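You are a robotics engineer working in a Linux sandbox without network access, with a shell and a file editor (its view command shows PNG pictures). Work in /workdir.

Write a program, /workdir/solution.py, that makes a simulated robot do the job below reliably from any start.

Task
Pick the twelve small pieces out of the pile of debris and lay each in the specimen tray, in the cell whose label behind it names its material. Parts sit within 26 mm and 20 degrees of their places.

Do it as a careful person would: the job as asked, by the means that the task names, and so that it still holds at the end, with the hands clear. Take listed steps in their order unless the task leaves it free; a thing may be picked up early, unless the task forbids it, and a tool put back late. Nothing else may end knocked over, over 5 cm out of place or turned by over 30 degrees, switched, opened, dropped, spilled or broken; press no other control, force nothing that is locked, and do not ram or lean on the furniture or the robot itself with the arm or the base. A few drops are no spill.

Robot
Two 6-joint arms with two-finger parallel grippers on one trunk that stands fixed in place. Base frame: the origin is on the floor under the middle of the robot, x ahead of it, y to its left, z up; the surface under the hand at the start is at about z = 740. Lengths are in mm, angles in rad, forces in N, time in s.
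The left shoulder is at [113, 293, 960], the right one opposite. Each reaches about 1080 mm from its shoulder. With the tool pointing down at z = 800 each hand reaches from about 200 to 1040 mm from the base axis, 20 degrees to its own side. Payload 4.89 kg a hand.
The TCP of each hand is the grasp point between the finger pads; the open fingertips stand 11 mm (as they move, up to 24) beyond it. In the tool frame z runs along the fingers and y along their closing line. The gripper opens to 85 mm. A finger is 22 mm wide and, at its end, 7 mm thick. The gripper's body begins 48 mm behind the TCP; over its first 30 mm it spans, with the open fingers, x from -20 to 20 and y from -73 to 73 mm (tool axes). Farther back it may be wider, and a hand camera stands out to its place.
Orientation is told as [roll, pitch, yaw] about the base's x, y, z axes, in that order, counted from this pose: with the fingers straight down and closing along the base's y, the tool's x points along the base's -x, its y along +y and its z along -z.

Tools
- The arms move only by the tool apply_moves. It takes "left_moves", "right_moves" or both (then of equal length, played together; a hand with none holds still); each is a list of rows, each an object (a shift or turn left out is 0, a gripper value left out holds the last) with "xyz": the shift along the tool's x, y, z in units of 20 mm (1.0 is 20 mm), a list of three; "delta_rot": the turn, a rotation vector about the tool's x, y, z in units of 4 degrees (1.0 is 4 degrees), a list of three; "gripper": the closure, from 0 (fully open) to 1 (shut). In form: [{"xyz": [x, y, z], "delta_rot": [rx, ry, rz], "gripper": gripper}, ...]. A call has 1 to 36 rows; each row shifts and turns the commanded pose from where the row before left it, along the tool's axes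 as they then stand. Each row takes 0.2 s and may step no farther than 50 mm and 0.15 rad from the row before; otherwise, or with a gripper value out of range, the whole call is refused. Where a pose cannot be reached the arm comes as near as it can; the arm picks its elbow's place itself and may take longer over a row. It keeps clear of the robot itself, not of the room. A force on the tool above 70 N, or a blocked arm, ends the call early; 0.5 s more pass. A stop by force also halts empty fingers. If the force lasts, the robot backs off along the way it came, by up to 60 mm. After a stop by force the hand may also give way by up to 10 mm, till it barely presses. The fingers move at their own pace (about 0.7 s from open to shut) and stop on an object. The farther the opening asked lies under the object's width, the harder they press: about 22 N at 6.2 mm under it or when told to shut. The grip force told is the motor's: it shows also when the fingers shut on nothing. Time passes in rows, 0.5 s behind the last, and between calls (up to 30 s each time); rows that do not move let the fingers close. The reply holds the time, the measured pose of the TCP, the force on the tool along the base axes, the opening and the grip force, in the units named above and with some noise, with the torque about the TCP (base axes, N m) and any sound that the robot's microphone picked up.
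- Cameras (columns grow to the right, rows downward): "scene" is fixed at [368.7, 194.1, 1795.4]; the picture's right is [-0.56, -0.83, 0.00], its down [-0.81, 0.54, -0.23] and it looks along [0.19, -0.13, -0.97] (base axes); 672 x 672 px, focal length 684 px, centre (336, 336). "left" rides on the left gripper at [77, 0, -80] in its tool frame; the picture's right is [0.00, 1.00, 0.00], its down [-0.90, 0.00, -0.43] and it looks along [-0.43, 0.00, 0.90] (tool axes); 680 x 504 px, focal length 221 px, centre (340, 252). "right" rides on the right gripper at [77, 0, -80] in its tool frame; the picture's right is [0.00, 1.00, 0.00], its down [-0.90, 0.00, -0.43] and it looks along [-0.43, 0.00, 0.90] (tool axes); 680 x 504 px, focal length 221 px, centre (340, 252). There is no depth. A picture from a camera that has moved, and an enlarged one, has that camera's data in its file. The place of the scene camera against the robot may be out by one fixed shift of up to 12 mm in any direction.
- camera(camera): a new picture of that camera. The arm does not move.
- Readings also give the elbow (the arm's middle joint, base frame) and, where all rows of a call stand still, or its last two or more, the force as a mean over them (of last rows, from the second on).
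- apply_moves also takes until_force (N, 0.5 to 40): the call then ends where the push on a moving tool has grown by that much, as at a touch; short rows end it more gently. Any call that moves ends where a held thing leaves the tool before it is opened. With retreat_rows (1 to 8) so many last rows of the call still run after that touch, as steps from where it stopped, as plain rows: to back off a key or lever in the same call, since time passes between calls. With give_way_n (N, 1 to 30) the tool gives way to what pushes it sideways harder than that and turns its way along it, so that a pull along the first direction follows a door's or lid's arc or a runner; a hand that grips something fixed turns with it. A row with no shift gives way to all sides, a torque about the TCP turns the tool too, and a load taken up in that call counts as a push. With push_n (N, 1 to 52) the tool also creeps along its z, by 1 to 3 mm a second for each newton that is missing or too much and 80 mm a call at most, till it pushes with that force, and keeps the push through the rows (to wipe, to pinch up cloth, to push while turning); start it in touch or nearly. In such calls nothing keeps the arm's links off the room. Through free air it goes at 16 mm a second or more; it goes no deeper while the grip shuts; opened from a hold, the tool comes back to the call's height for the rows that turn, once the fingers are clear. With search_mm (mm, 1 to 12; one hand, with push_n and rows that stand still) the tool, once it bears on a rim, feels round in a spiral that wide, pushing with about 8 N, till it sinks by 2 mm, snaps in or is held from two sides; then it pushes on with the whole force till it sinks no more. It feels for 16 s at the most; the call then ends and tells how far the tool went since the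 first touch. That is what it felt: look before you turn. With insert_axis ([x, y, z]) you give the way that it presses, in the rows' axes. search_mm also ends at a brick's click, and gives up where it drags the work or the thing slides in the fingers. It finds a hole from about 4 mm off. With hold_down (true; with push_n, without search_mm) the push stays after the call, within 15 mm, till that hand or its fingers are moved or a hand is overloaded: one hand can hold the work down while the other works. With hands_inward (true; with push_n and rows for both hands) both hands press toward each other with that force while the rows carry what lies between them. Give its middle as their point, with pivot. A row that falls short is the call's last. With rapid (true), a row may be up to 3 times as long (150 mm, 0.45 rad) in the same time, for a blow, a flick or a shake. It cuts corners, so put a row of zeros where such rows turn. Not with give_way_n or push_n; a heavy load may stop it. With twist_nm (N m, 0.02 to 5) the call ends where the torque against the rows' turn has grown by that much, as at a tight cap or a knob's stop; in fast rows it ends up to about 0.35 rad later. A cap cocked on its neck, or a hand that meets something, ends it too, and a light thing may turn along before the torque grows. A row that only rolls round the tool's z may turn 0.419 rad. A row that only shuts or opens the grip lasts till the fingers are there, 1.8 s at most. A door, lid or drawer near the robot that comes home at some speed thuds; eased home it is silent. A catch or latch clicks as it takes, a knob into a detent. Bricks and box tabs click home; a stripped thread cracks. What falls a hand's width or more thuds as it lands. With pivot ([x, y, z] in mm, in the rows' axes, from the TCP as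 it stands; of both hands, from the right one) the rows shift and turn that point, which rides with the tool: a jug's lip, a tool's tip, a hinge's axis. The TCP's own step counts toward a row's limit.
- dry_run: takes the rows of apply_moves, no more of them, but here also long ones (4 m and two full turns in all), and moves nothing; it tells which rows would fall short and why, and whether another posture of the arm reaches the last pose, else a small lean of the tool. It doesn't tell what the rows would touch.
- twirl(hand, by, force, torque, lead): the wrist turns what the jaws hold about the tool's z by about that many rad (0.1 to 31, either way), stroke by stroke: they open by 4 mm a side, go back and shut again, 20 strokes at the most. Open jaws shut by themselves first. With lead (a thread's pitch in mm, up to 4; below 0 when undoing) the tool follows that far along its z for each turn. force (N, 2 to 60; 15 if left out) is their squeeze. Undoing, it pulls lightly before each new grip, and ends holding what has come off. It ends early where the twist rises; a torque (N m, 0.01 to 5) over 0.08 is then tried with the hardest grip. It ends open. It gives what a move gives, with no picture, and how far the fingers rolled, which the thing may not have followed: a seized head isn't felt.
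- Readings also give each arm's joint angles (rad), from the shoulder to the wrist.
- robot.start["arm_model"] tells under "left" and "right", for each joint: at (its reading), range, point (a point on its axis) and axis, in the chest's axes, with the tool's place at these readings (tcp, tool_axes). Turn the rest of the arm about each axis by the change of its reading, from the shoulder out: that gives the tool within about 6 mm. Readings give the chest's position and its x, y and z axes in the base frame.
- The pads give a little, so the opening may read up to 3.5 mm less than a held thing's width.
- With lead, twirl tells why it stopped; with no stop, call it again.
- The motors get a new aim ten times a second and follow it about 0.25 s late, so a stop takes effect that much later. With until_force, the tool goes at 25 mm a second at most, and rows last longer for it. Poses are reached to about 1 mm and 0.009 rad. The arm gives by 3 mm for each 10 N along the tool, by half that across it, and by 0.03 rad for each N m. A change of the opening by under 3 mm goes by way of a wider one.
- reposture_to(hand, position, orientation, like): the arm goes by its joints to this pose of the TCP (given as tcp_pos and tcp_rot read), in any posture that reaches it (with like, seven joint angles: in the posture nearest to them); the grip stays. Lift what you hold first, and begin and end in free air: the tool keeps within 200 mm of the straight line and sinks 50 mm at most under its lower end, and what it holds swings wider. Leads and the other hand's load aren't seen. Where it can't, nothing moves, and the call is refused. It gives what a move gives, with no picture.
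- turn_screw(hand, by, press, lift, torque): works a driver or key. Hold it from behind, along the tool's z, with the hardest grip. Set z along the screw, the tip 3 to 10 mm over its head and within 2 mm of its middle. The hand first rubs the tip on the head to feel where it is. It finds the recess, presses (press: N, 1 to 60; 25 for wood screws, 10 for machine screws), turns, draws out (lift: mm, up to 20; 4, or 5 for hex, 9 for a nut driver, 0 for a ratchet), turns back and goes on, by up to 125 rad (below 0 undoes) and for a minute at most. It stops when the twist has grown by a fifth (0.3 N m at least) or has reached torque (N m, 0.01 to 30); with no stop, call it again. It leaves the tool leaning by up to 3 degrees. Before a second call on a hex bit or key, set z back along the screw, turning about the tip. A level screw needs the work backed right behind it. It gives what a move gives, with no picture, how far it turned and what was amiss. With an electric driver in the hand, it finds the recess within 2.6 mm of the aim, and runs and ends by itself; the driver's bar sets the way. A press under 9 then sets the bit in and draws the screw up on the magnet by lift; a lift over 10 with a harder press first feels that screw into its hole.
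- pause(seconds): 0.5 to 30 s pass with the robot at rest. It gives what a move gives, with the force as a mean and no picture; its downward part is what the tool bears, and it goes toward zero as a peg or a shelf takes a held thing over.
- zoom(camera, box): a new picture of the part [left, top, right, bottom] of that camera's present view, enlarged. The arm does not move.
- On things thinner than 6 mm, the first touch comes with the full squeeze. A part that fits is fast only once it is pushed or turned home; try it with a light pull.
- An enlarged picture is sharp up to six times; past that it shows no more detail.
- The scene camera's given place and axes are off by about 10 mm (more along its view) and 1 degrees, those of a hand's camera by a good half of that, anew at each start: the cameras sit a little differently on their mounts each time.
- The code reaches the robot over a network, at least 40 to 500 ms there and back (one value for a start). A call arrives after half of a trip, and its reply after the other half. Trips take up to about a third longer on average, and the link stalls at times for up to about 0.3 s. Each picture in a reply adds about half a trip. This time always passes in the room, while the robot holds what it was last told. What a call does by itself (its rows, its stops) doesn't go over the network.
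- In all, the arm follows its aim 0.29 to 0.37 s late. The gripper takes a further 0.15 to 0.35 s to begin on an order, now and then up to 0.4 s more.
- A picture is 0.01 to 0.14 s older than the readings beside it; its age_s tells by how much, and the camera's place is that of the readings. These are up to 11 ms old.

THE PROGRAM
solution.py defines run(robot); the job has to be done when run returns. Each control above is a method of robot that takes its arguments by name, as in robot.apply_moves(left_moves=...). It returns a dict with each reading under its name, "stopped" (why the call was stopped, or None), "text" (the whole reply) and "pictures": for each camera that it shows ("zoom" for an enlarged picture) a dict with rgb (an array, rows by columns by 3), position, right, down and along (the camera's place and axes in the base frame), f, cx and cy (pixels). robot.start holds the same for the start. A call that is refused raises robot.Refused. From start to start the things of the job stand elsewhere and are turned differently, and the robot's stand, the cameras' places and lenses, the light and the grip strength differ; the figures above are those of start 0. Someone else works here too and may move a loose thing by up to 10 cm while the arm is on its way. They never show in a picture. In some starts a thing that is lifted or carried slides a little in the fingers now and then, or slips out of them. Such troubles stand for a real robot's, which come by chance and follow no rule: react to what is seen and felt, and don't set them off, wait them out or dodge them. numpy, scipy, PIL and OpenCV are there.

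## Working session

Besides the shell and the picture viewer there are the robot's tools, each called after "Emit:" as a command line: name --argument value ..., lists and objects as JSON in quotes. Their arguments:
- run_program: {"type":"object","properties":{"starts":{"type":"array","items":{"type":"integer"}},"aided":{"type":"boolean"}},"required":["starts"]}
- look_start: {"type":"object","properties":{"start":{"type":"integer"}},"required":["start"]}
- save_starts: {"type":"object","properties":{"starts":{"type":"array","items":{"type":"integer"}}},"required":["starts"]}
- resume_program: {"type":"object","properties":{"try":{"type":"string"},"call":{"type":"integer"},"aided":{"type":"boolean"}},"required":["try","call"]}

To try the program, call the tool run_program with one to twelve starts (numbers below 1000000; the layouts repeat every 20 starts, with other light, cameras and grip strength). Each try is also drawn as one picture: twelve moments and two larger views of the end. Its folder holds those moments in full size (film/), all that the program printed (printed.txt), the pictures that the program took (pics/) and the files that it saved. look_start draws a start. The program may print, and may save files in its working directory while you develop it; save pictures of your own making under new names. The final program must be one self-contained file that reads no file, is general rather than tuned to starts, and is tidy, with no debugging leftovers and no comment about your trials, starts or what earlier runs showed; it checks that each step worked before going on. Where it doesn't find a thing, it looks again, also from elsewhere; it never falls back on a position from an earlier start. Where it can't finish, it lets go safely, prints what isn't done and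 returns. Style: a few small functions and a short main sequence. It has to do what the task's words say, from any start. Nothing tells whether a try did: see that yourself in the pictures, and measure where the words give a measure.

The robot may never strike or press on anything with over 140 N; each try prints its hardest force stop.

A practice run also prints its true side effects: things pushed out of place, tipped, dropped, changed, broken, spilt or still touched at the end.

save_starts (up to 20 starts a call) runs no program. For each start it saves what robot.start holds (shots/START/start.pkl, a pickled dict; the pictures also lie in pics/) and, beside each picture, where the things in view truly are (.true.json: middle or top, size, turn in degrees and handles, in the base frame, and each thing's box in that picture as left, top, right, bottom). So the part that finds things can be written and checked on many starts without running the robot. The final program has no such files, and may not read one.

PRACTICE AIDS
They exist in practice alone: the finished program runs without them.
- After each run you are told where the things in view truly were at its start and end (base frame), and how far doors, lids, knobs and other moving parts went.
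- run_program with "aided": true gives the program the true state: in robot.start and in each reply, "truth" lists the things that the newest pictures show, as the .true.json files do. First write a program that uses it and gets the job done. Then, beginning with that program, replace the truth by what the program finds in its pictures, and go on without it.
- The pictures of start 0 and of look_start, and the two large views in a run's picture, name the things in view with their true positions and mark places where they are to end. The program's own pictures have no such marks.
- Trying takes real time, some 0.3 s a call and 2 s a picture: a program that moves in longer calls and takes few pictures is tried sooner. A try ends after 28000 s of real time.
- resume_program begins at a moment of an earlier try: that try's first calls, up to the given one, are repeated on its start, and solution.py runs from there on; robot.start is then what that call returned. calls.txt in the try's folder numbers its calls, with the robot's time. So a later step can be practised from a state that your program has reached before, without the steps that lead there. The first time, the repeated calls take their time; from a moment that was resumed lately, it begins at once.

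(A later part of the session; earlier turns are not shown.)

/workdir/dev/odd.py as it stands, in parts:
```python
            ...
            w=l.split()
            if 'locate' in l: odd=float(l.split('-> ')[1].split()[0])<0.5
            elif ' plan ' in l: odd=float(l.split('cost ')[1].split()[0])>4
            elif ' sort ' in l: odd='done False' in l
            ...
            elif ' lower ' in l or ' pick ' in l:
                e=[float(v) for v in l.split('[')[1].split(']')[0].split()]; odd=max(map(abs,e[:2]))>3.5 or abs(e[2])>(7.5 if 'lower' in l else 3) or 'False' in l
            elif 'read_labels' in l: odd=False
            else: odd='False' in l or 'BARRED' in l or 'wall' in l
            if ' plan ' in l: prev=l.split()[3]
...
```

```bash
cd /workdir/dev; sed -i "s/odd=float(l.split('-> ')\[1\].split()\[0\])<0.5/odd=float(l.split('-> ')[1].split()[0])<(0.43 if 'exp True' in l else 0.5)/; s/split()\[0\])>4$/split()[0])>7 and 'spots 0' not in l/; s/(7.5 if 'lower' in l else 3)/(5 if 'lower' in l else 3)/; s/ or 'wall' in l//" odd.py; python odd.py 016 | cut -c1-200
```

```text
===== ../runs/016_start101
43 locate BRICK at [ 536. -257.  753.] exp False -> 0.49 [ 532.  -254.4  753.9] yaw -109 tilt 1 2s <>
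176 locate PLASTER at [ 594. -162.  753.] exp False -> 0.34 [ 590.3 -162.3  750.8] yaw -71 tilt 0 2s <TILE>
181 locate PLASTER at [415. 278. 753.] exp False -> 0.25 [413.1 284.7 759.7] yaw 58 tilt 88 2s <TILE>
185 locate PLASTER at [572. 520. 753.] exp False -> 0.22 [567.8 536.2 779.5] yaw 63 tilt 36 2s <TILE>
199 locate PLASTER at [486. 120. 753.] exp False -> 0.21 [469.4 110.2 756.5] yaw -89 tilt 24 2s <TILE>
203 locate PLASTER at [416. 213. 753.] exp False -> 0.18 [414.7 210.9 756.8] yaw 116 tilt 13 2s <TILE>
207 locate PLASTER at [290. 570. 753.] exp False -> 0.32 [283.9 564.8 766.1] yaw -65 tilt 91 2s <TILE>
216 locate PLASTER at [522. 425. 753.] exp False -> 0.15 [507.4 414.2 786.3] yaw -13 tilt 40 2s <TILE>
221 locate PLASTER at [ 474. -230.  753.] exp False -> 0.14 [ 473.1 -216.4  776.7] yaw -90 tilt 87 2s <TILE>
225 locate PLASTER at [ 440. -620.  753.] exp False -> 0.10 [ 438.9 -620.9  750.9] yaw -58 tilt 7 2s <TILE>
229 locate PLASTER at [474. -72. 753.] exp False -> 0.18 [470.2 -92.4 763.3] yaw -91 tilt 16 2s <TILE>
234 locate PLASTER at [461. 210. 753.] exp False -> 0.11 [437.  228.3 760.1] yaw -71 tilt 26 2s <TILE>
248 locate PLASTER at [472. 420. 753.] exp False -> 0.17 [478.  398.8 758.4] yaw 91 tilt 27 1s <TILE>
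252 locate PLASTER at [447. 415. 753.] exp False -> 0.16 [471.3 398.8 764.9] yaw -83 tilt 31 2s <TILE>
256 locate PLASTER at [427. 365. 753.] exp False -> 0.16 [443.2 374.9 775.4] yaw 43 tilt 15 2s <TILE>
260 locate PLASTER at [561. 138. 753.] exp False -> 0.22 [556.9 151.  769.1] yaw 165 tilt 25 1s <TILE>
264 locate PLASTER at [385. 360. 753.] exp False -> 0.16 [386.1 353.1 758.6] yaw -93 tilt 19 2s <TILE>
268 locate PLASTER at [386. 178. 753.] exp False -> 0.12 [409.9 201.4 763.4] yaw 172 tilt 3 2s <TILE>
268 sort PLASTER already False done False 49s <TILE>
299 locate FOAM at [ 433. -217.  763.] exp True -> 0.32 [ 432.4 -215.7  763.1] yaw 1 tilt 0 2s <FOAM>
308 locate FOAM at [ 439. -222.  753.] exp False -> 0.31 [ 432.5 -215.6  763.2] yaw 1 tilt 0 2s <FOAM>
331 sort FOAM already False done False 19s <FOAM>
378 locate CHIPBOARD at [ 347. -327.  753.] exp False -> 0.32 [ 342.2 -324.9  748.8] yaw 132 tilt 0 1s <PINE>
383 locate CHIPBOARD at [435.  85. 753.] exp False -> 0.17 [434.4  62.8 771.9] yaw -43 tilt 25 1s <PINE>
387 locate CHIPBOARD at [521. 503. 753.] exp False -> 0.20 [505.2 482.5 754.7] yaw 59 tilt 15 1s <PINE>
401 locate CHIPBOARD at [438. 503. 753.] exp False -> 0.29 [431.9 505.6 761. ] yaw 5 tilt 96 1s <PINE>
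405 locate CHIPBOARD at [583. 458. 753.] exp False -> 0.24 [574.8 454.  755.2] yaw -155 tilt 27 2s <PINE>
409 locate CHIPBOARD at [365.  78. 753.] exp False -> 0.25 [390.3 102.8 765.6] yaw -88 tilt 85 2s <PINE>
418 locate CHIPBOARD at [430.  15. 753.] exp False -> 0.27 [411.9  37.5 759.1] yaw -91 tilt 88 2s <PINE>
422 locate CHIPBOARD at [498. 458. 753.] exp False -> 0.28 [497.6 465.  768. ] yaw -116 tilt 16 1s <PINE>
427 locate CHIPBOARD at [ 439. -380.  753.] exp False -> 0.14 [ 433.9 -360.1  757.6] yaw -102 tilt 89 2s <PINE>
431 locate CHIPBOARD at [ 685. -182.  753.] exp False -> 0.12 [ 674.6 -170.2  766.2] yaw -14 tilt 21 2s <PINE>
435 locate CHIPBOARD at [ 449. -340.  753.] exp False -> 0.10 [ 443.1 -362.7  768.9] yaw -101 tilt 12 2s <PINE>
449 locate CHIPBOARD at [365. -85. 753.] exp False -> 0.23 [391.1 -70.5 760.3] yaw -145 tilt 83 3s <PINE>
454 locate CHIPBOARD at [446. 465. 753.] exp False -> 0.22 [439.5 484.3 762. ] yaw -126 tilt 94 3s <PINE>
458 locate CHIPBOARD at [660. 130. 753.] exp False -> 0.24 [646.8 154.3 755.4] yaw 63 tilt 16 2s <PINE>
462 locate CHIPBOARD at [436. 613. 753.] exp False -> 0.19 [419.  636.1 755.1] yaw 12 tilt 7 2s <PINE>
467 locate CHIPBOARD at [420. -50. 753.] exp False -> 0.14 [397.5 -56.7 787.9] yaw -90 tilt 91 3s <PINE>
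472 locate CHIPBOARD at [665.  38. 753.] exp False -> 0.31 [667.7  35.9 759.7] yaw 92 tilt 88 3s <PINE>
472 sort CHIPBOARD already False done False 53s <PINE>
482 locate PLASTIC at [552. -90. 753.] exp False -> 0.45 [550.6 -89.6 751.1] yaw 4 tilt 0 1s <PINE>
486 locate PLASTIC at [551. -90. 751.] exp False -> 0.49 [550.5 -89.7 751.2] yaw 95 tilt 0 1s <PINE>
492 pick True w 38.7/40.0 err [ 0.7 -1.3 -3.4] 0s <PLASTIC>
528 locate COPPER at [ 529. -168.  749.] exp False -> 0.49 [ 529.5 -168.1  749.8] yaw -89 tilt 4 1s <PLASTIC>
621 locate STEEL at [570.  -9. 748.] exp True -> 0.26 [568.6  -8.7 748.5] yaw 90 tilt 180 1s <STEEL>
630 locate STEEL at [569.  -9. 753.] exp False -> 0.26 [568.7  -8.7 748. ] yaw 30 tilt 0 1s <STEEL>
635 locate STEEL at [339. 621. 753.] exp False -> 0.31 [332.1 623.9 750.7] yaw 76 tilt 90 1s <STEEL>
639 locate STEEL at [669. 173. 753.] exp False -> 0.22 [648.7 165.6 758.3] yaw 26 tilt 11 1s <STEEL>
653 locate STEEL at [334.  91. 753.] exp False -> 0.31 [330.4 106.9 754.8] yaw -29 tilt 98 1s <STEEL>
657 locate STEEL at [417. 148. 753.] exp False -> 0.20 [411.  128.1 755.1] yaw 90 tilt 88 1s <STEEL>
661 locate STEEL at [394. 118. 753.] exp False -> 0.21 [392.4 102.3 764. ] yaw 92 tilt 87 1s <STEEL>
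670 locate STEEL at [682. -42. 753.] exp False -> 0.13 [679.5 -43.7 752.1] yaw -13 tilt 159 1s <STEEL>
675 locate STEEL at [254. 573. 753.] exp False -> 0.30 [271.6 597.4 756.1] yaw -158 tilt 94 1s <STEEL>
679 locate STEEL at [572.  93. 753.] exp False -> 0.23 [596.6  93.3 773.4] yaw -12 tilt 23 1s <STEEL>
683 locate STEEL at [622.  93. 753.] exp False -> 0.23 [620.2 100.7 762.8] yaw -89 tilt 16 1s <STEEL>
688 locate STEEL at [662. -77. 753.] exp False -> 0.13 [655.6 -90.7 769. ] yaw -61 tilt 15 1s <STEEL>
701 locate STEEL at [629.  56. 753.] exp False -> 0.25 [627.3  53.7 756.8] yaw -28 tilt 18 1s <STEEL>
705 locate STEEL at [532. 158. 753.] exp False -> 0.19 [548.  161.3 760.2] yaw 154 tilt 19 1s <STEEL>
709 locate STEEL at [369.  33. 753.] exp False -> 0.13 [391.4  57.  775.9] yaw -124 tilt 13 1s <STEEL>
713 locate STEEL at [637.   1. 753.] exp False -> 0.23 [612.4 -23.8 754. ] yaw 179 tilt 85 1s <STEEL>
717 locate STEEL at [369. 143. 753.] exp False -> 0.21 [392.3 138.6 755.2] yaw 90 tilt 84 1s <STEEL>
722 locate STEEL at [624. -67. 753.] exp False -> 0.14 [648.6 -91.2 770.2] yaw 177 tilt 26 1s <STEEL>
722 sort STEEL already False done False 32s <STEEL>
761 locate PLASTER at [ 592. -162.  753.] exp False -> 0.33 [ 590.3 -162.3  750.6] yaw -71 tilt 0 1s <STEEL>
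766 locate PLASTER at [571. 520. 753.] exp False -> 0.21 [567.3 535.6 780.5] yaw 64 tilt 34 1s <STEEL>
770 locate PLASTER at [524. 423. 753.] exp False -> 0.11 [549.3 398.4 782.8] yaw -106 tilt 21 1s <STEEL>
784 locate PLASTER at [416. 213. 753.] exp False -> 0.20 [412.3 212.  757.3] yaw 109 tilt 29 1s <STEEL>
788 locate PLASTER at [471. 418. 753.] exp False -> 0.18 [477.2 399.3 760.2] yaw 88 tilt 33 1s <STEEL>
792 locate PLASTER at [444. 418. 753.] exp False -> 0.15 [466.3 399.3 764.6] yaw -87 tilt 24 1s <STEEL>
801 locate PLASTER at [423. 285. 753.] exp False -> 0.21 [421.7 271.6 754.6] yaw -15 tilt 8 1s <STEEL>
805 locate PLASTER at [556. 220. 753.] exp False -> 0.17 [568.2 246.8 757.5] yaw 62 tilt 29 1s <STEEL>
809 locate PLASTER at [419. 243. 753.] exp False -> 0.29 [409.8 264.  760. ] yaw -138 tilt 92 1s <STEEL>
814 locate PLASTER at [ 441. -620.  753.] exp False -> 0.09 [ 438.6 -620.7  750.2] yaw 121 tilt 2 2s <STEEL>
818 locate PLASTER at [ 509. -592.  753.] exp False -> 0.11 [ 534.1 -571.6  767.3] yaw 22 tilt 17 1s <STEEL>
831 locate PLASTER at [486. 120. 753.] exp False -> 0.21 [467.6 110.  756.4] yaw 90 tilt 18 1s <STEEL>
835 locate PLASTER at [291. 570. 753.] exp False -> 0.21 [293.9 578.2 751.8] yaw -2 tilt 17 1s <STEEL>
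839 locate PLASTER at [574. 420. 753.] exp False -> 0.18 [564.6 415.7 763.3] yaw 163 tilt 23 1s <STEEL>
843 locate PLASTER at [321. 615. 753.] exp False -> 0.18 [294.  637.2 771.4] yaw -3 tilt 27 1s <STEEL>
847 locate PLASTER at [456. 213. 753.] exp False -> 0.11 [434.  225.6 754.4] yaw 98 tilt 9 1s <STEEL>
851 locate PLASTER at [569. 248. 753.] exp False -> 0.16 [564.4 247.  753.7] yaw 27 tilt 15 1s <STEEL>
851 sort PLASTER already False done False 40s <STEEL>
864 locate FOAM at [ 440. -219.  753.] exp False -> 0.32 [ 432.7 -215.6  763.1] yaw 1 tilt 0 2s <STEEL>
887 sort FOAM already False done False 12s <STEEL>
906 locate CHIPBOARD at [ 342. -322.  753.] exp False -> 0.32 [ 342.4 -324.9  748.9] yaw 132 tilt 1 2s <STEEL>
911 locate CHIPBOARD at [435.  85. 753.] exp False -> 0.21 [420.2  70.9 763.4] yaw 84 tilt 109 2s <STEEL>
915 locate CHIPBOARD at [498. 458. 753.] exp False -> 0.31 [497.7 467.3 770.2] yaw 63 tilt 21 1s <STEEL>
929 locate CHIPBOARD at [518. 503. 753.] exp False -> 0.27 [514.1 502.7 761.4] yaw 64 tilt 17 2s <STEEL>
933 locate CHIPBOARD at [438. 503. 753.] exp False -> 0.30 [432.4 502.4 770.4] yaw -92 tilt 87 2s <STEEL>
937 locate CHIPBOARD at [446. 465. 753.] exp False -> 0.21 [439.8 485.4 764.3] yaw -117 tilt 85 2s <STEEL>
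946 locate CHIPBOARD at [365.  88. 753.] exp False -> 0.22 [349.6 110.8 758.8] yaw 1 tilt 9 2s <STEEL>
950 locate CHIPBOARD at [578. 458. 753.] exp False -> 0.33 [566.4 459.4 756.3] yaw 72 tilt 91 2s <STEEL>
954 locate CHIPBOARD at [430.  15. 753.] exp False -> 0.25 [411.9  37.2 768.6] yaw 90 tilt 88 2s <STEEL>
959 locate CHIPBOARD at [ 440. -382.  753.] exp False -> 0.11 [ 442.8 -370.6  773.6] yaw 134 tilt 27 2s <STEEL>
963 locate CHIPBOARD at [ 450. -337.  753.] exp False -> 0.12 [ 435.4 -355.7  757.4] yaw -102 tilt 91 2s <STEEL>
977 locate CHIPBOARD at [365. -57. 753.] exp False -> 0.23 [390.9 -72.1 771.4] yaw 90 tilt 79 2s <STEEL>
981 locate CHIPBOARD at [330. -65. 753.] exp False -> 0.17 [329.8 -75.2 760.6] yaw 91 tilt 84 2s <STEEL>
986 locate CHIPBOARD at [660. 130. 753.] exp False -> 0.26 [639.9 145.2 767. ] yaw 178 tilt 12 2s <STEEL>
990 locate CHIPBOARD at [673. 610. 753.] exp False -> 0.15 [697.2 628.9 758. ] yaw -106 tilt 22 2s <STEEL>
995 locate CHIPBOARD at [423. -50. 753.] exp False -> 0.14 [446.2 -29.1 762.9] yaw 92 tilt 31 2s <STEEL>
1000 locate CHIPBOARD at [461. 625. 753.] exp False -> 0.15 [454.6 647.6 754. ] yaw -74 tilt 18 2s <STEEL>
1000 sort CHIPBOARD already False done False 52s <STEEL>
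1034 locate STEEL at [570.  -9. 753.] exp False -> 0.27 [568.8  -8.7 747.7] yaw 30 tilt 0 1s <STEEL>
1039 locate STEEL at [341. 626. 753.] exp False -> 0.22 [352.3 640.3 767.1] yaw 93 tilt 90 1s <STEEL>
1043 locate STEEL at [337.  88. 753.] exp False -> 0.32 [329.7 107.6 757.4] yaw 61 tilt 84 1s <STEEL>
1057 locate STEEL at [635.  53. 753.] exp False -> 0.21 [625.4  53.8 765.7] yaw -45 tilt 28 1s <STEEL>
1061 locate STEEL at [396. 621. 753.] exp False -> 0.26 [393.3 637.7 771.2] yaw 69 tilt 90 1s <STEEL>
1065 locate STEEL at [471. 341. 753.] exp False -> 0.16 [477.3 338.2 761.2] yaw -74 tilt 29 1s <STEEL>
1074 locate STEEL at [251. 568. 753.] exp False -> 0.28 [265.4 552.2 771.3] yaw 90 tilt 86 1s <STEEL>
1078 locate STEEL at [245.  81. 753.] exp False -> 0.27 [243.5 103.  770.5] yaw 90 tilt 86 1s <STEEL>
1082 locate STEEL at [247. 266. 753.] exp False -> 0.19 [258.4 270.9 784.7] yaw -91 tilt 87 1s <STEEL>
1087 locate STEEL at [ 624. -152.  753.] exp False -> 0.13 [ 626.7 -166.8  756.8] yaw -171 tilt 16 1s <STEEL>
1092 locate STEEL at [642.  16. 753.] exp False -> 0.22 [640.3   6.2 755. ] yaw -168 tilt 84 1s <STEEL>
1107 locate STEEL at [585. -74. 753.] exp False -> 0.12 [588.7 -49.7 752.4] yaw 14 tilt 16 1s <STEEL>
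1111 locate STEEL at [667. -67. 753.] exp False -> 0.14 [653.8 -87.2 763.3] yaw -167 tilt 23 1s <STEEL>
1116 locate STEEL at [367. 143. 753.] exp False -> 0.20 [392.2 135.5 754.9] yaw 90 tilt 84 1s <STEEL>
1120 locate STEEL at [337. 143. 753.] exp False -> 0.27 [330.3 128.9 752.2] yaw 89 tilt 84 1s <STEEL>
1124 locate STEEL at [627. 121. 753.] exp False -> 0.22 [620.2 101.1 762. ] yaw -153 tilt 22 1s <STEEL>
1129 locate STEEL at [682. -29. 753.] exp False -> 0.13 [673.3 -52.7 774.8] yaw -106 tilt 22 2s <STEEL>
1129 sort STEEL already False done False 29s <STEEL>
1168 locate PLASTER at [ 592. -165.  753.] exp False -> 0.34 [ 590.4 -162.4  750.9] yaw -71 tilt 0 3s <STEEL>
1173 locate PLASTER at [571. 520. 753.] exp False -> 0.21 [567.5 535.7 779.3] yaw 64 tilt 35 2s <STEEL>
1177 locate PLASTER at [523. 428. 753.] exp False -> 0.12 [548.1 406.8 768.5] yaw -16 tilt 97 3s <STEEL>
1191 locate PLASTER at [418. 210. 753.] exp False -> 0.20 [412.1 211.9 757.4] yaw 106 tilt 31 2s <STEEL>
1195 locate PLASTER at [470. 123. 753.] exp False -> 0.23 [468.5 109.3 759.3] yaw -87 tilt 29 2s <STEEL>
1199 locate PLASTER at [291. 570. 753.] exp False -> 0.30 [283.6 566.2 753.7] yaw -90 tilt 91 2s <STEEL>
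1208 locate PLASTER at [423. 283. 753.] exp False -> 0.23 [411.  272.3 760.7] yaw 69 tilt 89 2s <STEEL>
1213 locate PLASTER at [ 472. -230.  753.] exp False -> 0.15 [ 471.6 -215.6  762.3] yaw 89 tilt 14 3s <STEEL>
1217 locate PLASTER at [ 509. -592.  753.] exp False -> 0.10 [ 533.9 -571.8  768.4] yaw -160 tilt 26 2s <STEEL>
1222 locate PLASTER at [555. 220. 753.] exp False -> 0.12 [565.9 244.2 763.6] yaw 127 tilt 36 3s <STEEL>
1227 locate PLASTER at [ 449. -625.  753.] exp False -> 0.10 [ 439.1 -620.9  751.5] yaw -58 tilt 7 3s <STEEL>
1240 locate PLASTER at [471. 423. 753.] exp False -> 0.19 [477.4 399.2 758.4] yaw 91 tilt 29 3s <STEEL>
1244 locate PLASTER at [568. 248. 753.] exp False -> 0.16 [571.  250.6 756.7] yaw 90 tilt 89 2s <STEEL>
1248 locate PLASTER at [560. 138. 753.] exp False -> 0.21 [579.3 159.  760.8] yaw -100 tilt 80 3s <STEEL>
1252 locate PLASTER at [618. 178. 753.] exp False -> 0.22 [595.4 189.8 769.6] yaw 67 tilt 89 3s <STEEL>
1256 locate PLASTER at [455. 213. 753.] exp False -> 0.13 [436.3 229.4 760.3] yaw 111 tilt 26 3s <STEEL>
1260 locate PLASTER at [678. 400. 753.] exp False -> 0.16 [697.1 392.1 755.2] yaw -124 tilt 10 2s <STEEL>
1260 sort PLASTER already False done False 79s <STEEL>
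1273 locate FOAM at [ 439. -220.  753.] exp False -> 0.32 [ 432.8 -215.6  763.1] yaw 1 tilt 0 3s <STEEL>
1296 sort FOAM already False done False 29s <STEEL>
1317 locate CHIPBOARD at [ 344. -324.  753.] exp False -> 0.32 [ 342.2 -325.   748.5] yaw 132 tilt 0 3s <STEEL>
1322 locate CHIPBOARD at [439.  86. 753.] exp False -> 0.18 [424.5  74.1 771.4] yaw -0 tilt 90 3s <STEEL>
1326 locate CHIPBOARD at [499. 458. 753.] exp False -> 0.32 [497.3 462.6 762.8] yaw -116 tilt 15 3s <STEEL>
1340 locate CHIPBOARD at [439. 508. 753.] exp False -> 0.41 [431.4 503.3 761.8] yaw -94 tilt 93 2s <STEEL>
1344 locate CHIPBOARD at [431. 503. 762.] exp False -> 0.29 [440.1 483.1 762. ] yaw 147 tilt 18 3s <STEEL>
1348 locate CHIPBOARD at [367.  88. 753.] exp False -> 0.27 [349.6 111.8 756.4] yaw 1 tilt 7 3s <STEEL>
1352 locate CHIPBOARD at [584. 458. 753.] exp False -> 0.38 [574.8 482.2 770.3] yaw -110 tilt 89 3s <STEEL>
1356 locate CHIPBOARD at [575. 482. 770.] exp False -> 0.27 [579.  460.3 764.7] yaw 6 tilt 27 3s <STEEL>
1365 locate CHIPBOARD at [519. 501. 753.] exp False -> 0.24 [504.5 481.2 758.7] yaw 62 tilt 26 3s <STEEL>
1370 locate CHIPBOARD at [ 447. -339.  753.] exp False -> 0.08 [ 468.9 -361.4  769.1] yaw -172 tilt 23 3s <STEEL>
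< truncated lines 152-165 >
...6 [329.9 107.  758.5] yaw 90 tilt 82 2s <STEEL>
1480 locate STEEL at [368. 143. 753.] exp False -> 0.20 [392.9 139.2 758.9] yaw -10 tilt 73 2s <STEEL>
1484 locate STEEL at [393. 118. 753.] exp False -> 0.25 [392.8 102.6 758.8] yaw 92 tilt 94 2s <STEEL>
1493 locate STEEL at [243.  75. 753.] exp False -> 0.19 [245.8  95.2 763.8] yaw 32 tilt 83 1s <STEEL>
1498 locate STEEL at [ 592. -265.  753.] exp False -> 0.11 [ 605.8 -246.7  750.6] yaw 44 tilt 173 2s <STEEL>
1502 locate STEEL at [682. -42. 753.] exp False -> 0.14 [667.7 -66.3 753.9] yaw 137 tilt 155 1s <STEEL>
1506 locate STEEL at [ 667. -120.  753.] exp False -> 0.13 [ 658.8 -103.3  753.3] yaw -33 tilt 158 1s <STEEL>
1511 locate STEEL at [638.  45. 753.] exp False -> 0.19 [629.7  54.3 763.4] yaw -30 tilt 22 2s <STEEL>
1525 locate STEEL at [525.  28. 753.] exp False -> 0.17 [550.   32.  784.2] yaw 180 tilt 25 1s <STEEL>
1529 locate STEEL at [635.  15. 753.] exp False -> 0.24 [642.9   8.8 751.5] yaw -7 tilt 13 1s <STEEL>
1533 locate STEEL at [398.  53. 753.] exp False -> 0.32 [417.3  52.7 766.1] yaw 24 tilt 94 1s <STEEL>
1537 locate STEEL at [335. 145. 753.] exp False -> 0.27 [330.5 122.3 753.3] yaw -46 tilt 82 1s <STEEL>
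1541 locate STEEL at [630. 115. 753.] exp False -> 0.23 [621.3 102.8 759.1] yaw 145 tilt 26 1s <STEEL>
1545 locate STEEL at [533. 158. 753.] exp False -> 0.18 [557.8 147.4 757.3] yaw 158 tilt 21 1s <STEEL>
1545 sort STEEL already False done False 39s <STEEL>
1583 locate PLASTER at [ 594. -165.  753.] exp False -> 0.35 [ 590.2 -162.3  750.3] yaw -71 tilt 0 3s <STEEL>
1588 locate PLASTER at [571. 520. 753.] exp False -> 0.31 [570.8 534.5 770.6] yaw 65 tilt 93 3s <STEEL>
1592 locate PLASTER at [423. 285. 753.] exp False -> 0.24 [411.7 273.7 765.9] yaw -98 tilt 91 2s <STEEL>
1606 locate PLASTER at [415. 213. 753.] exp False -> 0.20 [412.3 211.8 757.5] yaw 109 tilt 30 2s <STEEL>
1610 locate PLASTER at [291. 570. 753.] exp False -> 0.20 [294.2 576.7 754.9] yaw -2 tilt 16 3s <STEEL>
1614 locate PLASTER at [471. 420. 753.] exp False -> 0.18 [477.6 399.3 758.6] yaw 92 tilt 29 3s <STEEL>
1623 locate PLASTER at [558. 220. 753.] exp False -> 0.17 [565.4 245.3 759.2] yaw -49 tilt 33 2s <STEEL>
1627 locate PLASTER at [524. 423. 753.] exp False -> 0.13 [545.1 398.1 771.9] yaw 34 tilt 30 3s <STEEL>
1632 locate PLASTER at [ 474. -230.  753.] exp False -> 0.17 [ 468.3 -215.   764.6] yaw -111 tilt 87 3s <STEEL>
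1636 locate PLASTER at [ 441. -620.  753.] exp False -> 0.11 [ 438.2 -621.   749.5] yaw 120 tilt 3 3s <STEEL>
1640 locate PLASTER at [ 508. -592.  753.] exp False -> 0.10 [ 534.3 -571.4  767. ] yaw 23 tilt 21 2s <STEEL>
1653 locate PLASTER at [560. 138. 753.] exp False -> 0.24 [544.3 149.3 758.7] yaw -4 tilt 89 2s <STEEL>
1657 locate PLASTER at [401. 473. 753.] exp False -> 0.16 [410.8 470.2 772. ] yaw 177 tilt 99 3s <STEEL>
1661 locate PLASTER at [485. 120. 753.] exp False -> 0.32 [476.1 106.6 776. ] yaw 91 tilt 84 3s <STEEL>
1665 locate PLASTER at [455. 213. 753.] exp False -> 0.14 [433.  227.5 753.4] yaw 101 tilt 12 2s <STEEL>
1669 locate PLASTER at [569. 248. 753.] exp False -> 0.12 [567.6 256.5 751.8] yaw 120 tilt 9 3s <STEEL>
1673 locate PLASTER at [520. 220. 753.] exp False -> 0.11 [543.6 226.7 752.5] yaw 46 tilt 6 3s <STEEL>
1673 sort PLASTER already False done False 77s <STEEL>
1686 locate FOAM at [ 439. -219.  753.] exp False -> 0.32 [ 432.8 -215.7  763. ] yaw 1 tilt 0 3s <STEEL>
1709 sort FOAM already False done False 27s <STEEL>
1728 locate CHIPBOARD at [ 347. -327.  753.] exp False -> 0.33 [ 342.2 -324.9  748.4] yaw 132 tilt 0 3s <STEEL>
1733 locate CHIPBOARD at [443.  85. 753.] exp False -> 0.19 [444.8  65.1 767.4] yaw -29 tilt 28 3s <STEEL>
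1737 locate CHIPBOARD at [498. 458. 753.] exp False -> 0.30 [496.9 462.5 763.5] yaw -116 tilt 15 2s <STEEL>
1751 locate CHIPBOARD at [365.  78. 753.] exp False -> 0.21 [363.   89.8 768.9] yaw 92 tilt 20 3s <STEEL>
1755 locate CHIPBOARD at [518. 503. 753.] exp False -> 0.24 [513.7 499.1 758.7] yaw -115 tilt 16 2s <STEEL>
1759 locate CHIPBOARD at [583. 458. 753.] exp False -> 0.34 [575.  480.3 759.4] yaw -110 tilt 90 2s <STEEL>
1768 locate CHIPBOARD at [430.  15. 753.] exp False -> 0.29 [412.2  37.5 759. ] yaw -91 tilt 88 3s <STEEL>
1773 locate CHIPBOARD at [ 447. -340.  753.] exp False -> 0.08 [ 443.4 -362.4  768.3] yaw -101 tilt 14 2s <STEEL>
1778 locate CHIPBOARD at [443. 510. 753.] exp False -> 0.34 [430.9 501.  766.3] yaw -94 tilt 94 2s <STEEL>
1783 locate CHIPBOARD at [ 440. -380.  753.] exp False -> 0.08 [ 440.9 -370.2  772.8] yaw -105 tilt 15 3s <STEEL>
1787 locate CHIPBOARD at [ 685. -397.  753.] exp False -> 0.12 [ 699.8 -412.9  760.7] yaw 130 tilt 93 3s <STEEL>
1801 locate CHIPBOARD at [420. -50. 753.] exp False -> 0.18 [411.1 -33.5 760.5] yaw 0 tilt 92 3s <STEEL>
1805 locate CHIPBOARD at [365. -55. 753.] exp False -> 0.23 [390.8 -72.  762.3] yaw 89 tilt 84 2s <STEEL>
1810 locate CHIPBOARD at [451. 465. 753.] exp False -> 0.19 [452.1 460.7 759.6] yaw 178 tilt 11 2s <STEEL>
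1815 locate CHIPBOARD at [330. -65. 753.] exp False -> 0.19 [338.6 -78.6 753.8] yaw -92 tilt 19 3s <STEEL>
1820 locate CHIPBOARD at [660. 130. 753.] exp False -> 0.28 [639.8 143.5 769.1] yaw 62 tilt 11 2s <STEEL>
1824 locate CHIPBOARD at [448. 143. 753.] exp False -> 0.26 [474.1 135.5 758.2] yaw 89 tilt 83 2s <STEEL>
1824 sort CHIPBOARD already False done False 72s <STEEL>
1858 locate STEEL at [569.  -9. 753.] exp False -> 0.28 [568.9  -8.5 747.6] yaw -150 tilt 180 1s <STEEL>
1862 locate STEEL at [661. -77. 753.] exp False -> 0.13 [656.6 -92.5 773. ] yaw 169 tilt 18 1s <STEEL>
1867 locate STEEL at [639.  53. 753.] exp False -> 0.22 [643.4  38.7 752.4] yaw 177 tilt 164 1s <STEEL>
1881 locate STEEL at [334.  93. 753.] exp False -> 0.30 [330.6 106.9 754.8] yaw -9 tilt 82 2s <STEEL>
1885 locate STEEL at [367. 143. 753.] exp False -> 0.20 [389.3 132.9 769. ] yaw -67 tilt 85 1s <STEEL>
1889 locate STEEL at [334. 148. 753.] exp False -> 0.16 [336.3 123.9 756.8] yaw -180 tilt 25 1s <STEEL>
1898 locate STEEL at [340. 626. 753.] exp False -> 0.23 [350.1 640.2 769.3] yaw 95 tilt 90 1s <STEEL>
1903 locate STEEL at [ 591. -314.  753.] exp False -> 0.11 [ 612.9 -291.3  756.6] yaw 6 tilt 22 2s <STEEL>
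1908 locate STEEL at [669. 173. 753.] exp False -> 0.25 [645.2 155.2 774.3] yaw -112 tilt 91 1s <STEEL>
1912 locate STEEL at [574.  93. 753.] exp False -> 0.20 [590.6  87.8 752. ] yaw -105 tilt 159 2s <STEEL>
1917 locate STEEL at [ 626. -162.  753.] exp False -> 0.13 [ 630.4 -160.3  755. ] yaw 62 tilt 22 2s <STEEL>
1930 locate STEEL at [369.  33. 753.] exp False -> 0.14 [392.3  57.6 776.1] yaw -118 tilt 17 1s <STEEL>
1934 locate STEEL at [394. 121. 753.] exp False -> 0.24 [392.4 102.  764.2] yaw 92 tilt 87 1s <STEEL>
1939 locate STEEL at [627. -64. 753.] exp False -> 0.12 [650.7 -86.5 779.4] yaw 127 tilt 15 2s <STEEL>
1943 locate STEEL at [674. -52. 753.] exp False -> 0.13 [668.6 -61.2 776.2] yaw 177 tilt 23 2s <STEEL>
1948 locate STEEL at [637.   1. 753.] exp False -> 0.23 [642.6   6.8 756.6] yaw -4 tilt 16 2s <STEEL>
1952 locate STEEL at [375. 626. 753.] exp False -> 0.12 [380.2 634.  749.7] yaw -143 tilt 172 1s <STEEL>
1952 sort STEEL already False done False 41s <STEEL>
1990 locate PLASTER at [ 595. -165.  753.] exp False -> 0.34 [ 590.3 -162.3  750.6] yaw -71 tilt 0 2s <STEEL>
1995 locate PLASTER at [572. 520. 753.] exp False -> 0.21 [567.8 536.2 779.5] yaw 64 tilt 35 2s <STEEL>
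1999 locate PLASTER at [522. 425. 753.] exp False -> 0.16 [507.4 414.4 786.5] yaw -13 tilt 38 3s <STEEL>
2013 locate PLASTER at [416. 213. 753.] exp False -> 0.18 [413.9 213.2 752.4] yaw 112 tilt 8 2s <STEEL>
2017 locate PLASTER at [469. 423. 753.] exp False -> 0.19 [476.8 399.9 758. ] yaw 92 tilt 30 2s <STEEL>
2021 locate PLASTER at [486. 120. 753.] exp False -> 0.24 [476.1 106.7 775.8] yaw 90 tilt 84 3s <STEEL>
2030 locate PLASTER at [423. 285. 753.] exp False -> 0.24 [409.4 265.  753.8] yaw 78 tilt 89 2s <STEEL>
2034 locate PLASTER at [417. 240. 753.] exp False -> 0.24 [409.8 264.3 759.6] yaw -114 tilt 91 3s <STEEL>
2038 locate PLASTER at [556. 220. 753.] exp False -> 0.18 [553.8 234.7 770.7] yaw 142 tilt 81 3s <STEEL>
2043 locate PLASTER at [ 508. -592.  753.] exp False -> 0.09 [ 535.9 -570.1  767.9] yaw -163 tilt 17 3s <STEEL>
2047 locate PLASTER at [ 441. -620.  753.] exp False -> 0.11 [ 438.8 -620.9  751.3] yaw -59 tilt 6 3s <STEEL>
2060 locate PLASTER at [292. 570. 753.] exp False -> 0.21 [294.  577.6 752.5] yaw -2 tilt 16 3s <STEEL>
2064 locate PLASTER at [561. 138. 753.] exp False -> 0.22 [550.4 160.5 764.1] yaw -145 tilt 87 4s <STEEL>
2068 locate PLASTER at [569. 248. 753.] exp False -> 0.20 [568.8 251.2 766.1] yaw 90 tilt 90 3s <STEEL>
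2072 locate PLASTER at [623.  25. 753.] exp False -> 0.23 [613.4  37.9 752.5] yaw 154 tilt 19 4s <STEEL>
2076 locate PLASTER at [386. 178. 753.] exp False -> 0.11 [404.3 195.2 775.2] yaw 112 tilt 22 3s <STEEL>
2080 locate PLASTER at [623. 180. 753.] exp False -> 0.16 [598.9 174.  766.2] yaw 122 tilt 29 4s <STEEL>
2080 sort PLASTER already False done False 84s <STEEL>
2093 locate FOAM at [ 439. -219.  753.] exp False -> 0.31 [ 432.7 -215.6  762.7] yaw 1 tilt 0 4s <STEEL>
2116 sort FOAM already False done False 33s <STEEL>
2135 locate CHIPBOARD at [ 347. -327.  753.] exp False -> 0.31 [ 342.3 -325.   748.5] yaw 132 tilt 0 3s <STEEL>
2140 locate CHIPBOARD at [498. 458. 753.] exp False -> 0.29 [496.5 464.6 768.5] yaw 63 tilt 22 3s <STEEL>
2144 locate CHIPBOARD at [443.  85. 753.] exp False -> 0.24 [443.   84.6 761.5] yaw -179 tilt 93 3s <STEEL>
2158 locate CHIPBOARD at [518. 503. 753.] exp False -> 0.23 [505.7 483.1 755.7] yaw 60 tilt 15 3s <STEEL>
2162 locate CHIPBOARD at [438. 503. 753.] exp False -> 0.36 [431.7 502.9 761.3] yaw -93 tilt 97 3s <STEEL>
2166 locate CHIPBOARD at [583. 458. 753.] exp False -> 0.31 [572.3 476.  755.6] yaw -110 tilt 89 3s <STEEL>
2175 locate CHIPBOARD at [368.  85. 753.] exp False -> 0.20 [364.3 109.8 754.4] yaw 74 tilt 23 3s <STEEL>
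2179 locate CHIPBOARD at [430.  15. 753.] exp False -> 0.29 [412.2  37.6 759.5] yaw -91 tilt 88 3s <STEEL>
2184 locate CHIPBOARD at [ 449. -340.  753.] exp False -> 0.10 [ 443.3 -363.5  769.8] yaw -102 tilt 14 3s <STEEL>
2188 locate CHIPBOARD at [ 577. -380.  753.] exp False -> 0.09 [ 572.5 -377.6  753.2] yaw -168 tilt 19 3s <STEEL>
2192 locate CHIPBOARD at [ 604. -525.  753.] exp False -> 0.12 [ 619.9 -515.4  774.8] yaw -110 tilt 32 3s <STEEL>
2206 locate CHIPBOARD at [365. -55. 753.] exp False -> 0.23 [390.8 -71.9 762.8] yaw 89 tilt 84 2s <STEEL>
2211 locate CHIPBOARD at [433. 613. 753.] exp False -> 0.16 [410.8 631.5 761.8] yaw -18 tilt 5 2s <STEEL>
2215 locate CHIPBOARD at [446. 458. 753.] exp False -> 0.16 [453.1 465.3 762.2] yaw -13 tilt 9 2s <STEEL>
2220 locate CHIPBOARD at [330. -65. 753.] exp False -> 0.17 [338.6 -77.6 754.6] yaw -92 tilt 20 2s <STEEL>
2225 locate CHIPBOARD at [486. 623. 753.] exp False -> 0.15 [474.5 647.3 753.5] yaw 60 tilt 7 2s <STEEL>
2229 locate CHIPBOARD at [665.  40. 753.] exp False -> 0.30 [667.   35.3 758. ] yaw -88 tilt 92 2s <STEEL>
2229 sort CHIPBOARD already False done False 79s <STEEL>
2263 locate STEEL at [569. -10. 753.] exp False -> 0.27 [568.7  -8.6 747.5] yaw 30 tilt 1 1s <STEEL>
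2268 locate STEEL at [340. 625. 753.] exp False -> 0.20 [358.4 636.3 759.6] yaw -141 tilt 80 1s <STEEL>
2272 locate STEEL at [253. 570. 753.] exp False -> 0.34 [270.  593.8 770.8] yaw 89 tilt 93 1s <STEEL>
2286 locate STEEL at [334.  90. 753.] exp False -> 0.20 [329.9 107.7 754.7] yaw 92 tilt 84 1s <STEEL>
2290 locate STEEL at [364.  38. 753.] exp False -> 0.11 [390.1  59.7 778.6] yaw 1 tilt 9 1s <STEEL>
2294 locate STEEL at [417. 143. 753.] exp False -> 0.15 [418.  124.1 753.7] yaw 177 tilt 21 1s <STEEL>
2303 locate STEEL at [ 591. -312.  753.] exp False -> 0.12 [ 613.7 -287.9  755.5] yaw 160 tilt 25 1s <STEEL>
2307 locate STEEL at [ 626. -162.  753.] exp False -> 0.14 [ 632.1 -158.9  754.5] yaw -30 tilt 21 1s <STEEL>
2312 locate STEEL at [252. 273. 753.] exp False -> 0.18 [251.1 256.  756.5] yaw -68 tilt 87 1s <STEEL>
2316 locate STEEL at [634. 115. 753.] exp False -> 0.24 [621.5 102.7 758.7] yaw -149 tilt 13 1s <STEEL>
2320 locate STEEL at [632.  60. 753.] exp False -> 0.21 [634.   43.1 759.2] yaw -133 tilt 27 1s <STEEL>
2334 locate STEEL at [392. 120. 753.] exp False -> 0.23 [392.8 100.2 760.2] yaw -89 tilt 86 1s <STEEL>
2338 locate STEEL at [364. 145. 753.] exp False -> 0.21 [388.8 134.2 769.6] yaw -30 tilt 83 1s <STEEL>
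2342 locate STEEL at [622.  93. 753.] exp False -> 0.25 [620.  100.7 763.2] yaw -89 tilt 18 1s <STEEL>
2347 locate STEEL at [669. -52. 753.] exp False -> 0.13 [675.1 -59.  763. ] yaw -88 tilt 24 1s <STEEL>
2352 locate STEEL at [637.   0. 753.] exp False -> 0.23 [643.5   7.9 753.6] yaw -6 tilt 22 1s <STEEL>
2357 locate STEEL at [682. -27. 753.] exp False -> 0.13 [669.8 -46.1 782.6] yaw -91 tilt 26 1s <STEEL>
2357 sort STEEL already False done False 34s <STEEL>
labels 186 picks 10 locates 317 surveys 90
===== ../runs/016_start1019
hover 0.44 0.3 <PINE>
labels 67 picks 12 locates 36 surveys 12
===== ../runs/016_start1120
labels 64 picks 12 locates 36 surveys 12
===== ../runs/016_start1222
233 locate PINE at [632. 112. 754.] exp False -> 0.24 [624.7 102.9 765. ] yaw 26 tilt 5 2s <FOAM>
237 plan PINE spots 6 cost 9.5 left lean 60/30 w 51.4 gap 12 d 3.0 start [402. 363. 763.] end [515.  99. 767.] 1s <PINE>
237 sort PINE already False done False 9s <PINE>
441 plan PINE spots 12 cost 9.5 left lean 60/30 w 51.4 gap 12 d 3.0 start [402. 363. 763.] end [516.  99. 767.] 3s <PINE>
447 pick True w 51.9/51.4 err [ 1.5 -0.6  6.7] 0s <PINE>
labels 66 picks 15 locates 52 surveys 12
===== ../runs/016_start203
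349 pick False w 25.1/34.6 err [0.1 0.  3.3] 0s <BRASS>
labels 61 picks 13 locates 37 surveys 12
===== ../runs/016_start305
226 locate PINE at [589. 551. 754.] exp False -> 0.38 [584.9 549.1 756. ] yaw -92 tilt 93 2s <FOAM>
230 locate PINE at [585. 549. 756.] exp False -> 0.34 [599.5 561.9 755.3] yaw 180 tilt 92 2s <FOAM>
235 locate PINE at [ 480. -102.  754.] exp False -> 0.38 [477.4 -91.2 750. ] yaw -90 tilt 91 2s <FOAM>
239 locate PINE at [477. -91. 750.] exp False -> 0.29 [488.7 -76.3 753. ] yaw 180 tilt 85 2s <FOAM>
labels 65 picks 12 locates 40 surveys 12
===== ../runs/016_start407
346 pick False w 25.9/34.6 err [1.2 0.7 3. ] 0s <BRASS>
labels 56 picks 13 locates 37 surveys 12
===== ../runs/016_start512
labels 61 picks 13 locates 37 surveys 12
===== ../runs/016_start613
labels 52 picks 13 locates 37 surveys 12
===== ../runs/016_start715
343 pick False w 24.6/34.6 err [ 0.2 -0.7  2.6] 0s <BRASS>
labels 54 picks 13 locates 37 surveys 12
===== ../runs/016_start816
49 pick True w 31.4/31.8 err [ 2.  -4.4  0.6] 0s <BRICK>
110 pick True w 33.9/34.0 err [ 1.4 -0.5 -3.3] 0s <ASPHALT>
314 pick True w 38.3/40.0 err [0.6 3.8 2. ] 0s <PLASTIC>
labels 97 picks 12 locates 36 surveys 12
===== ../runs/016_start918
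labels 55 picks 12 locates 36 surveys 12
```

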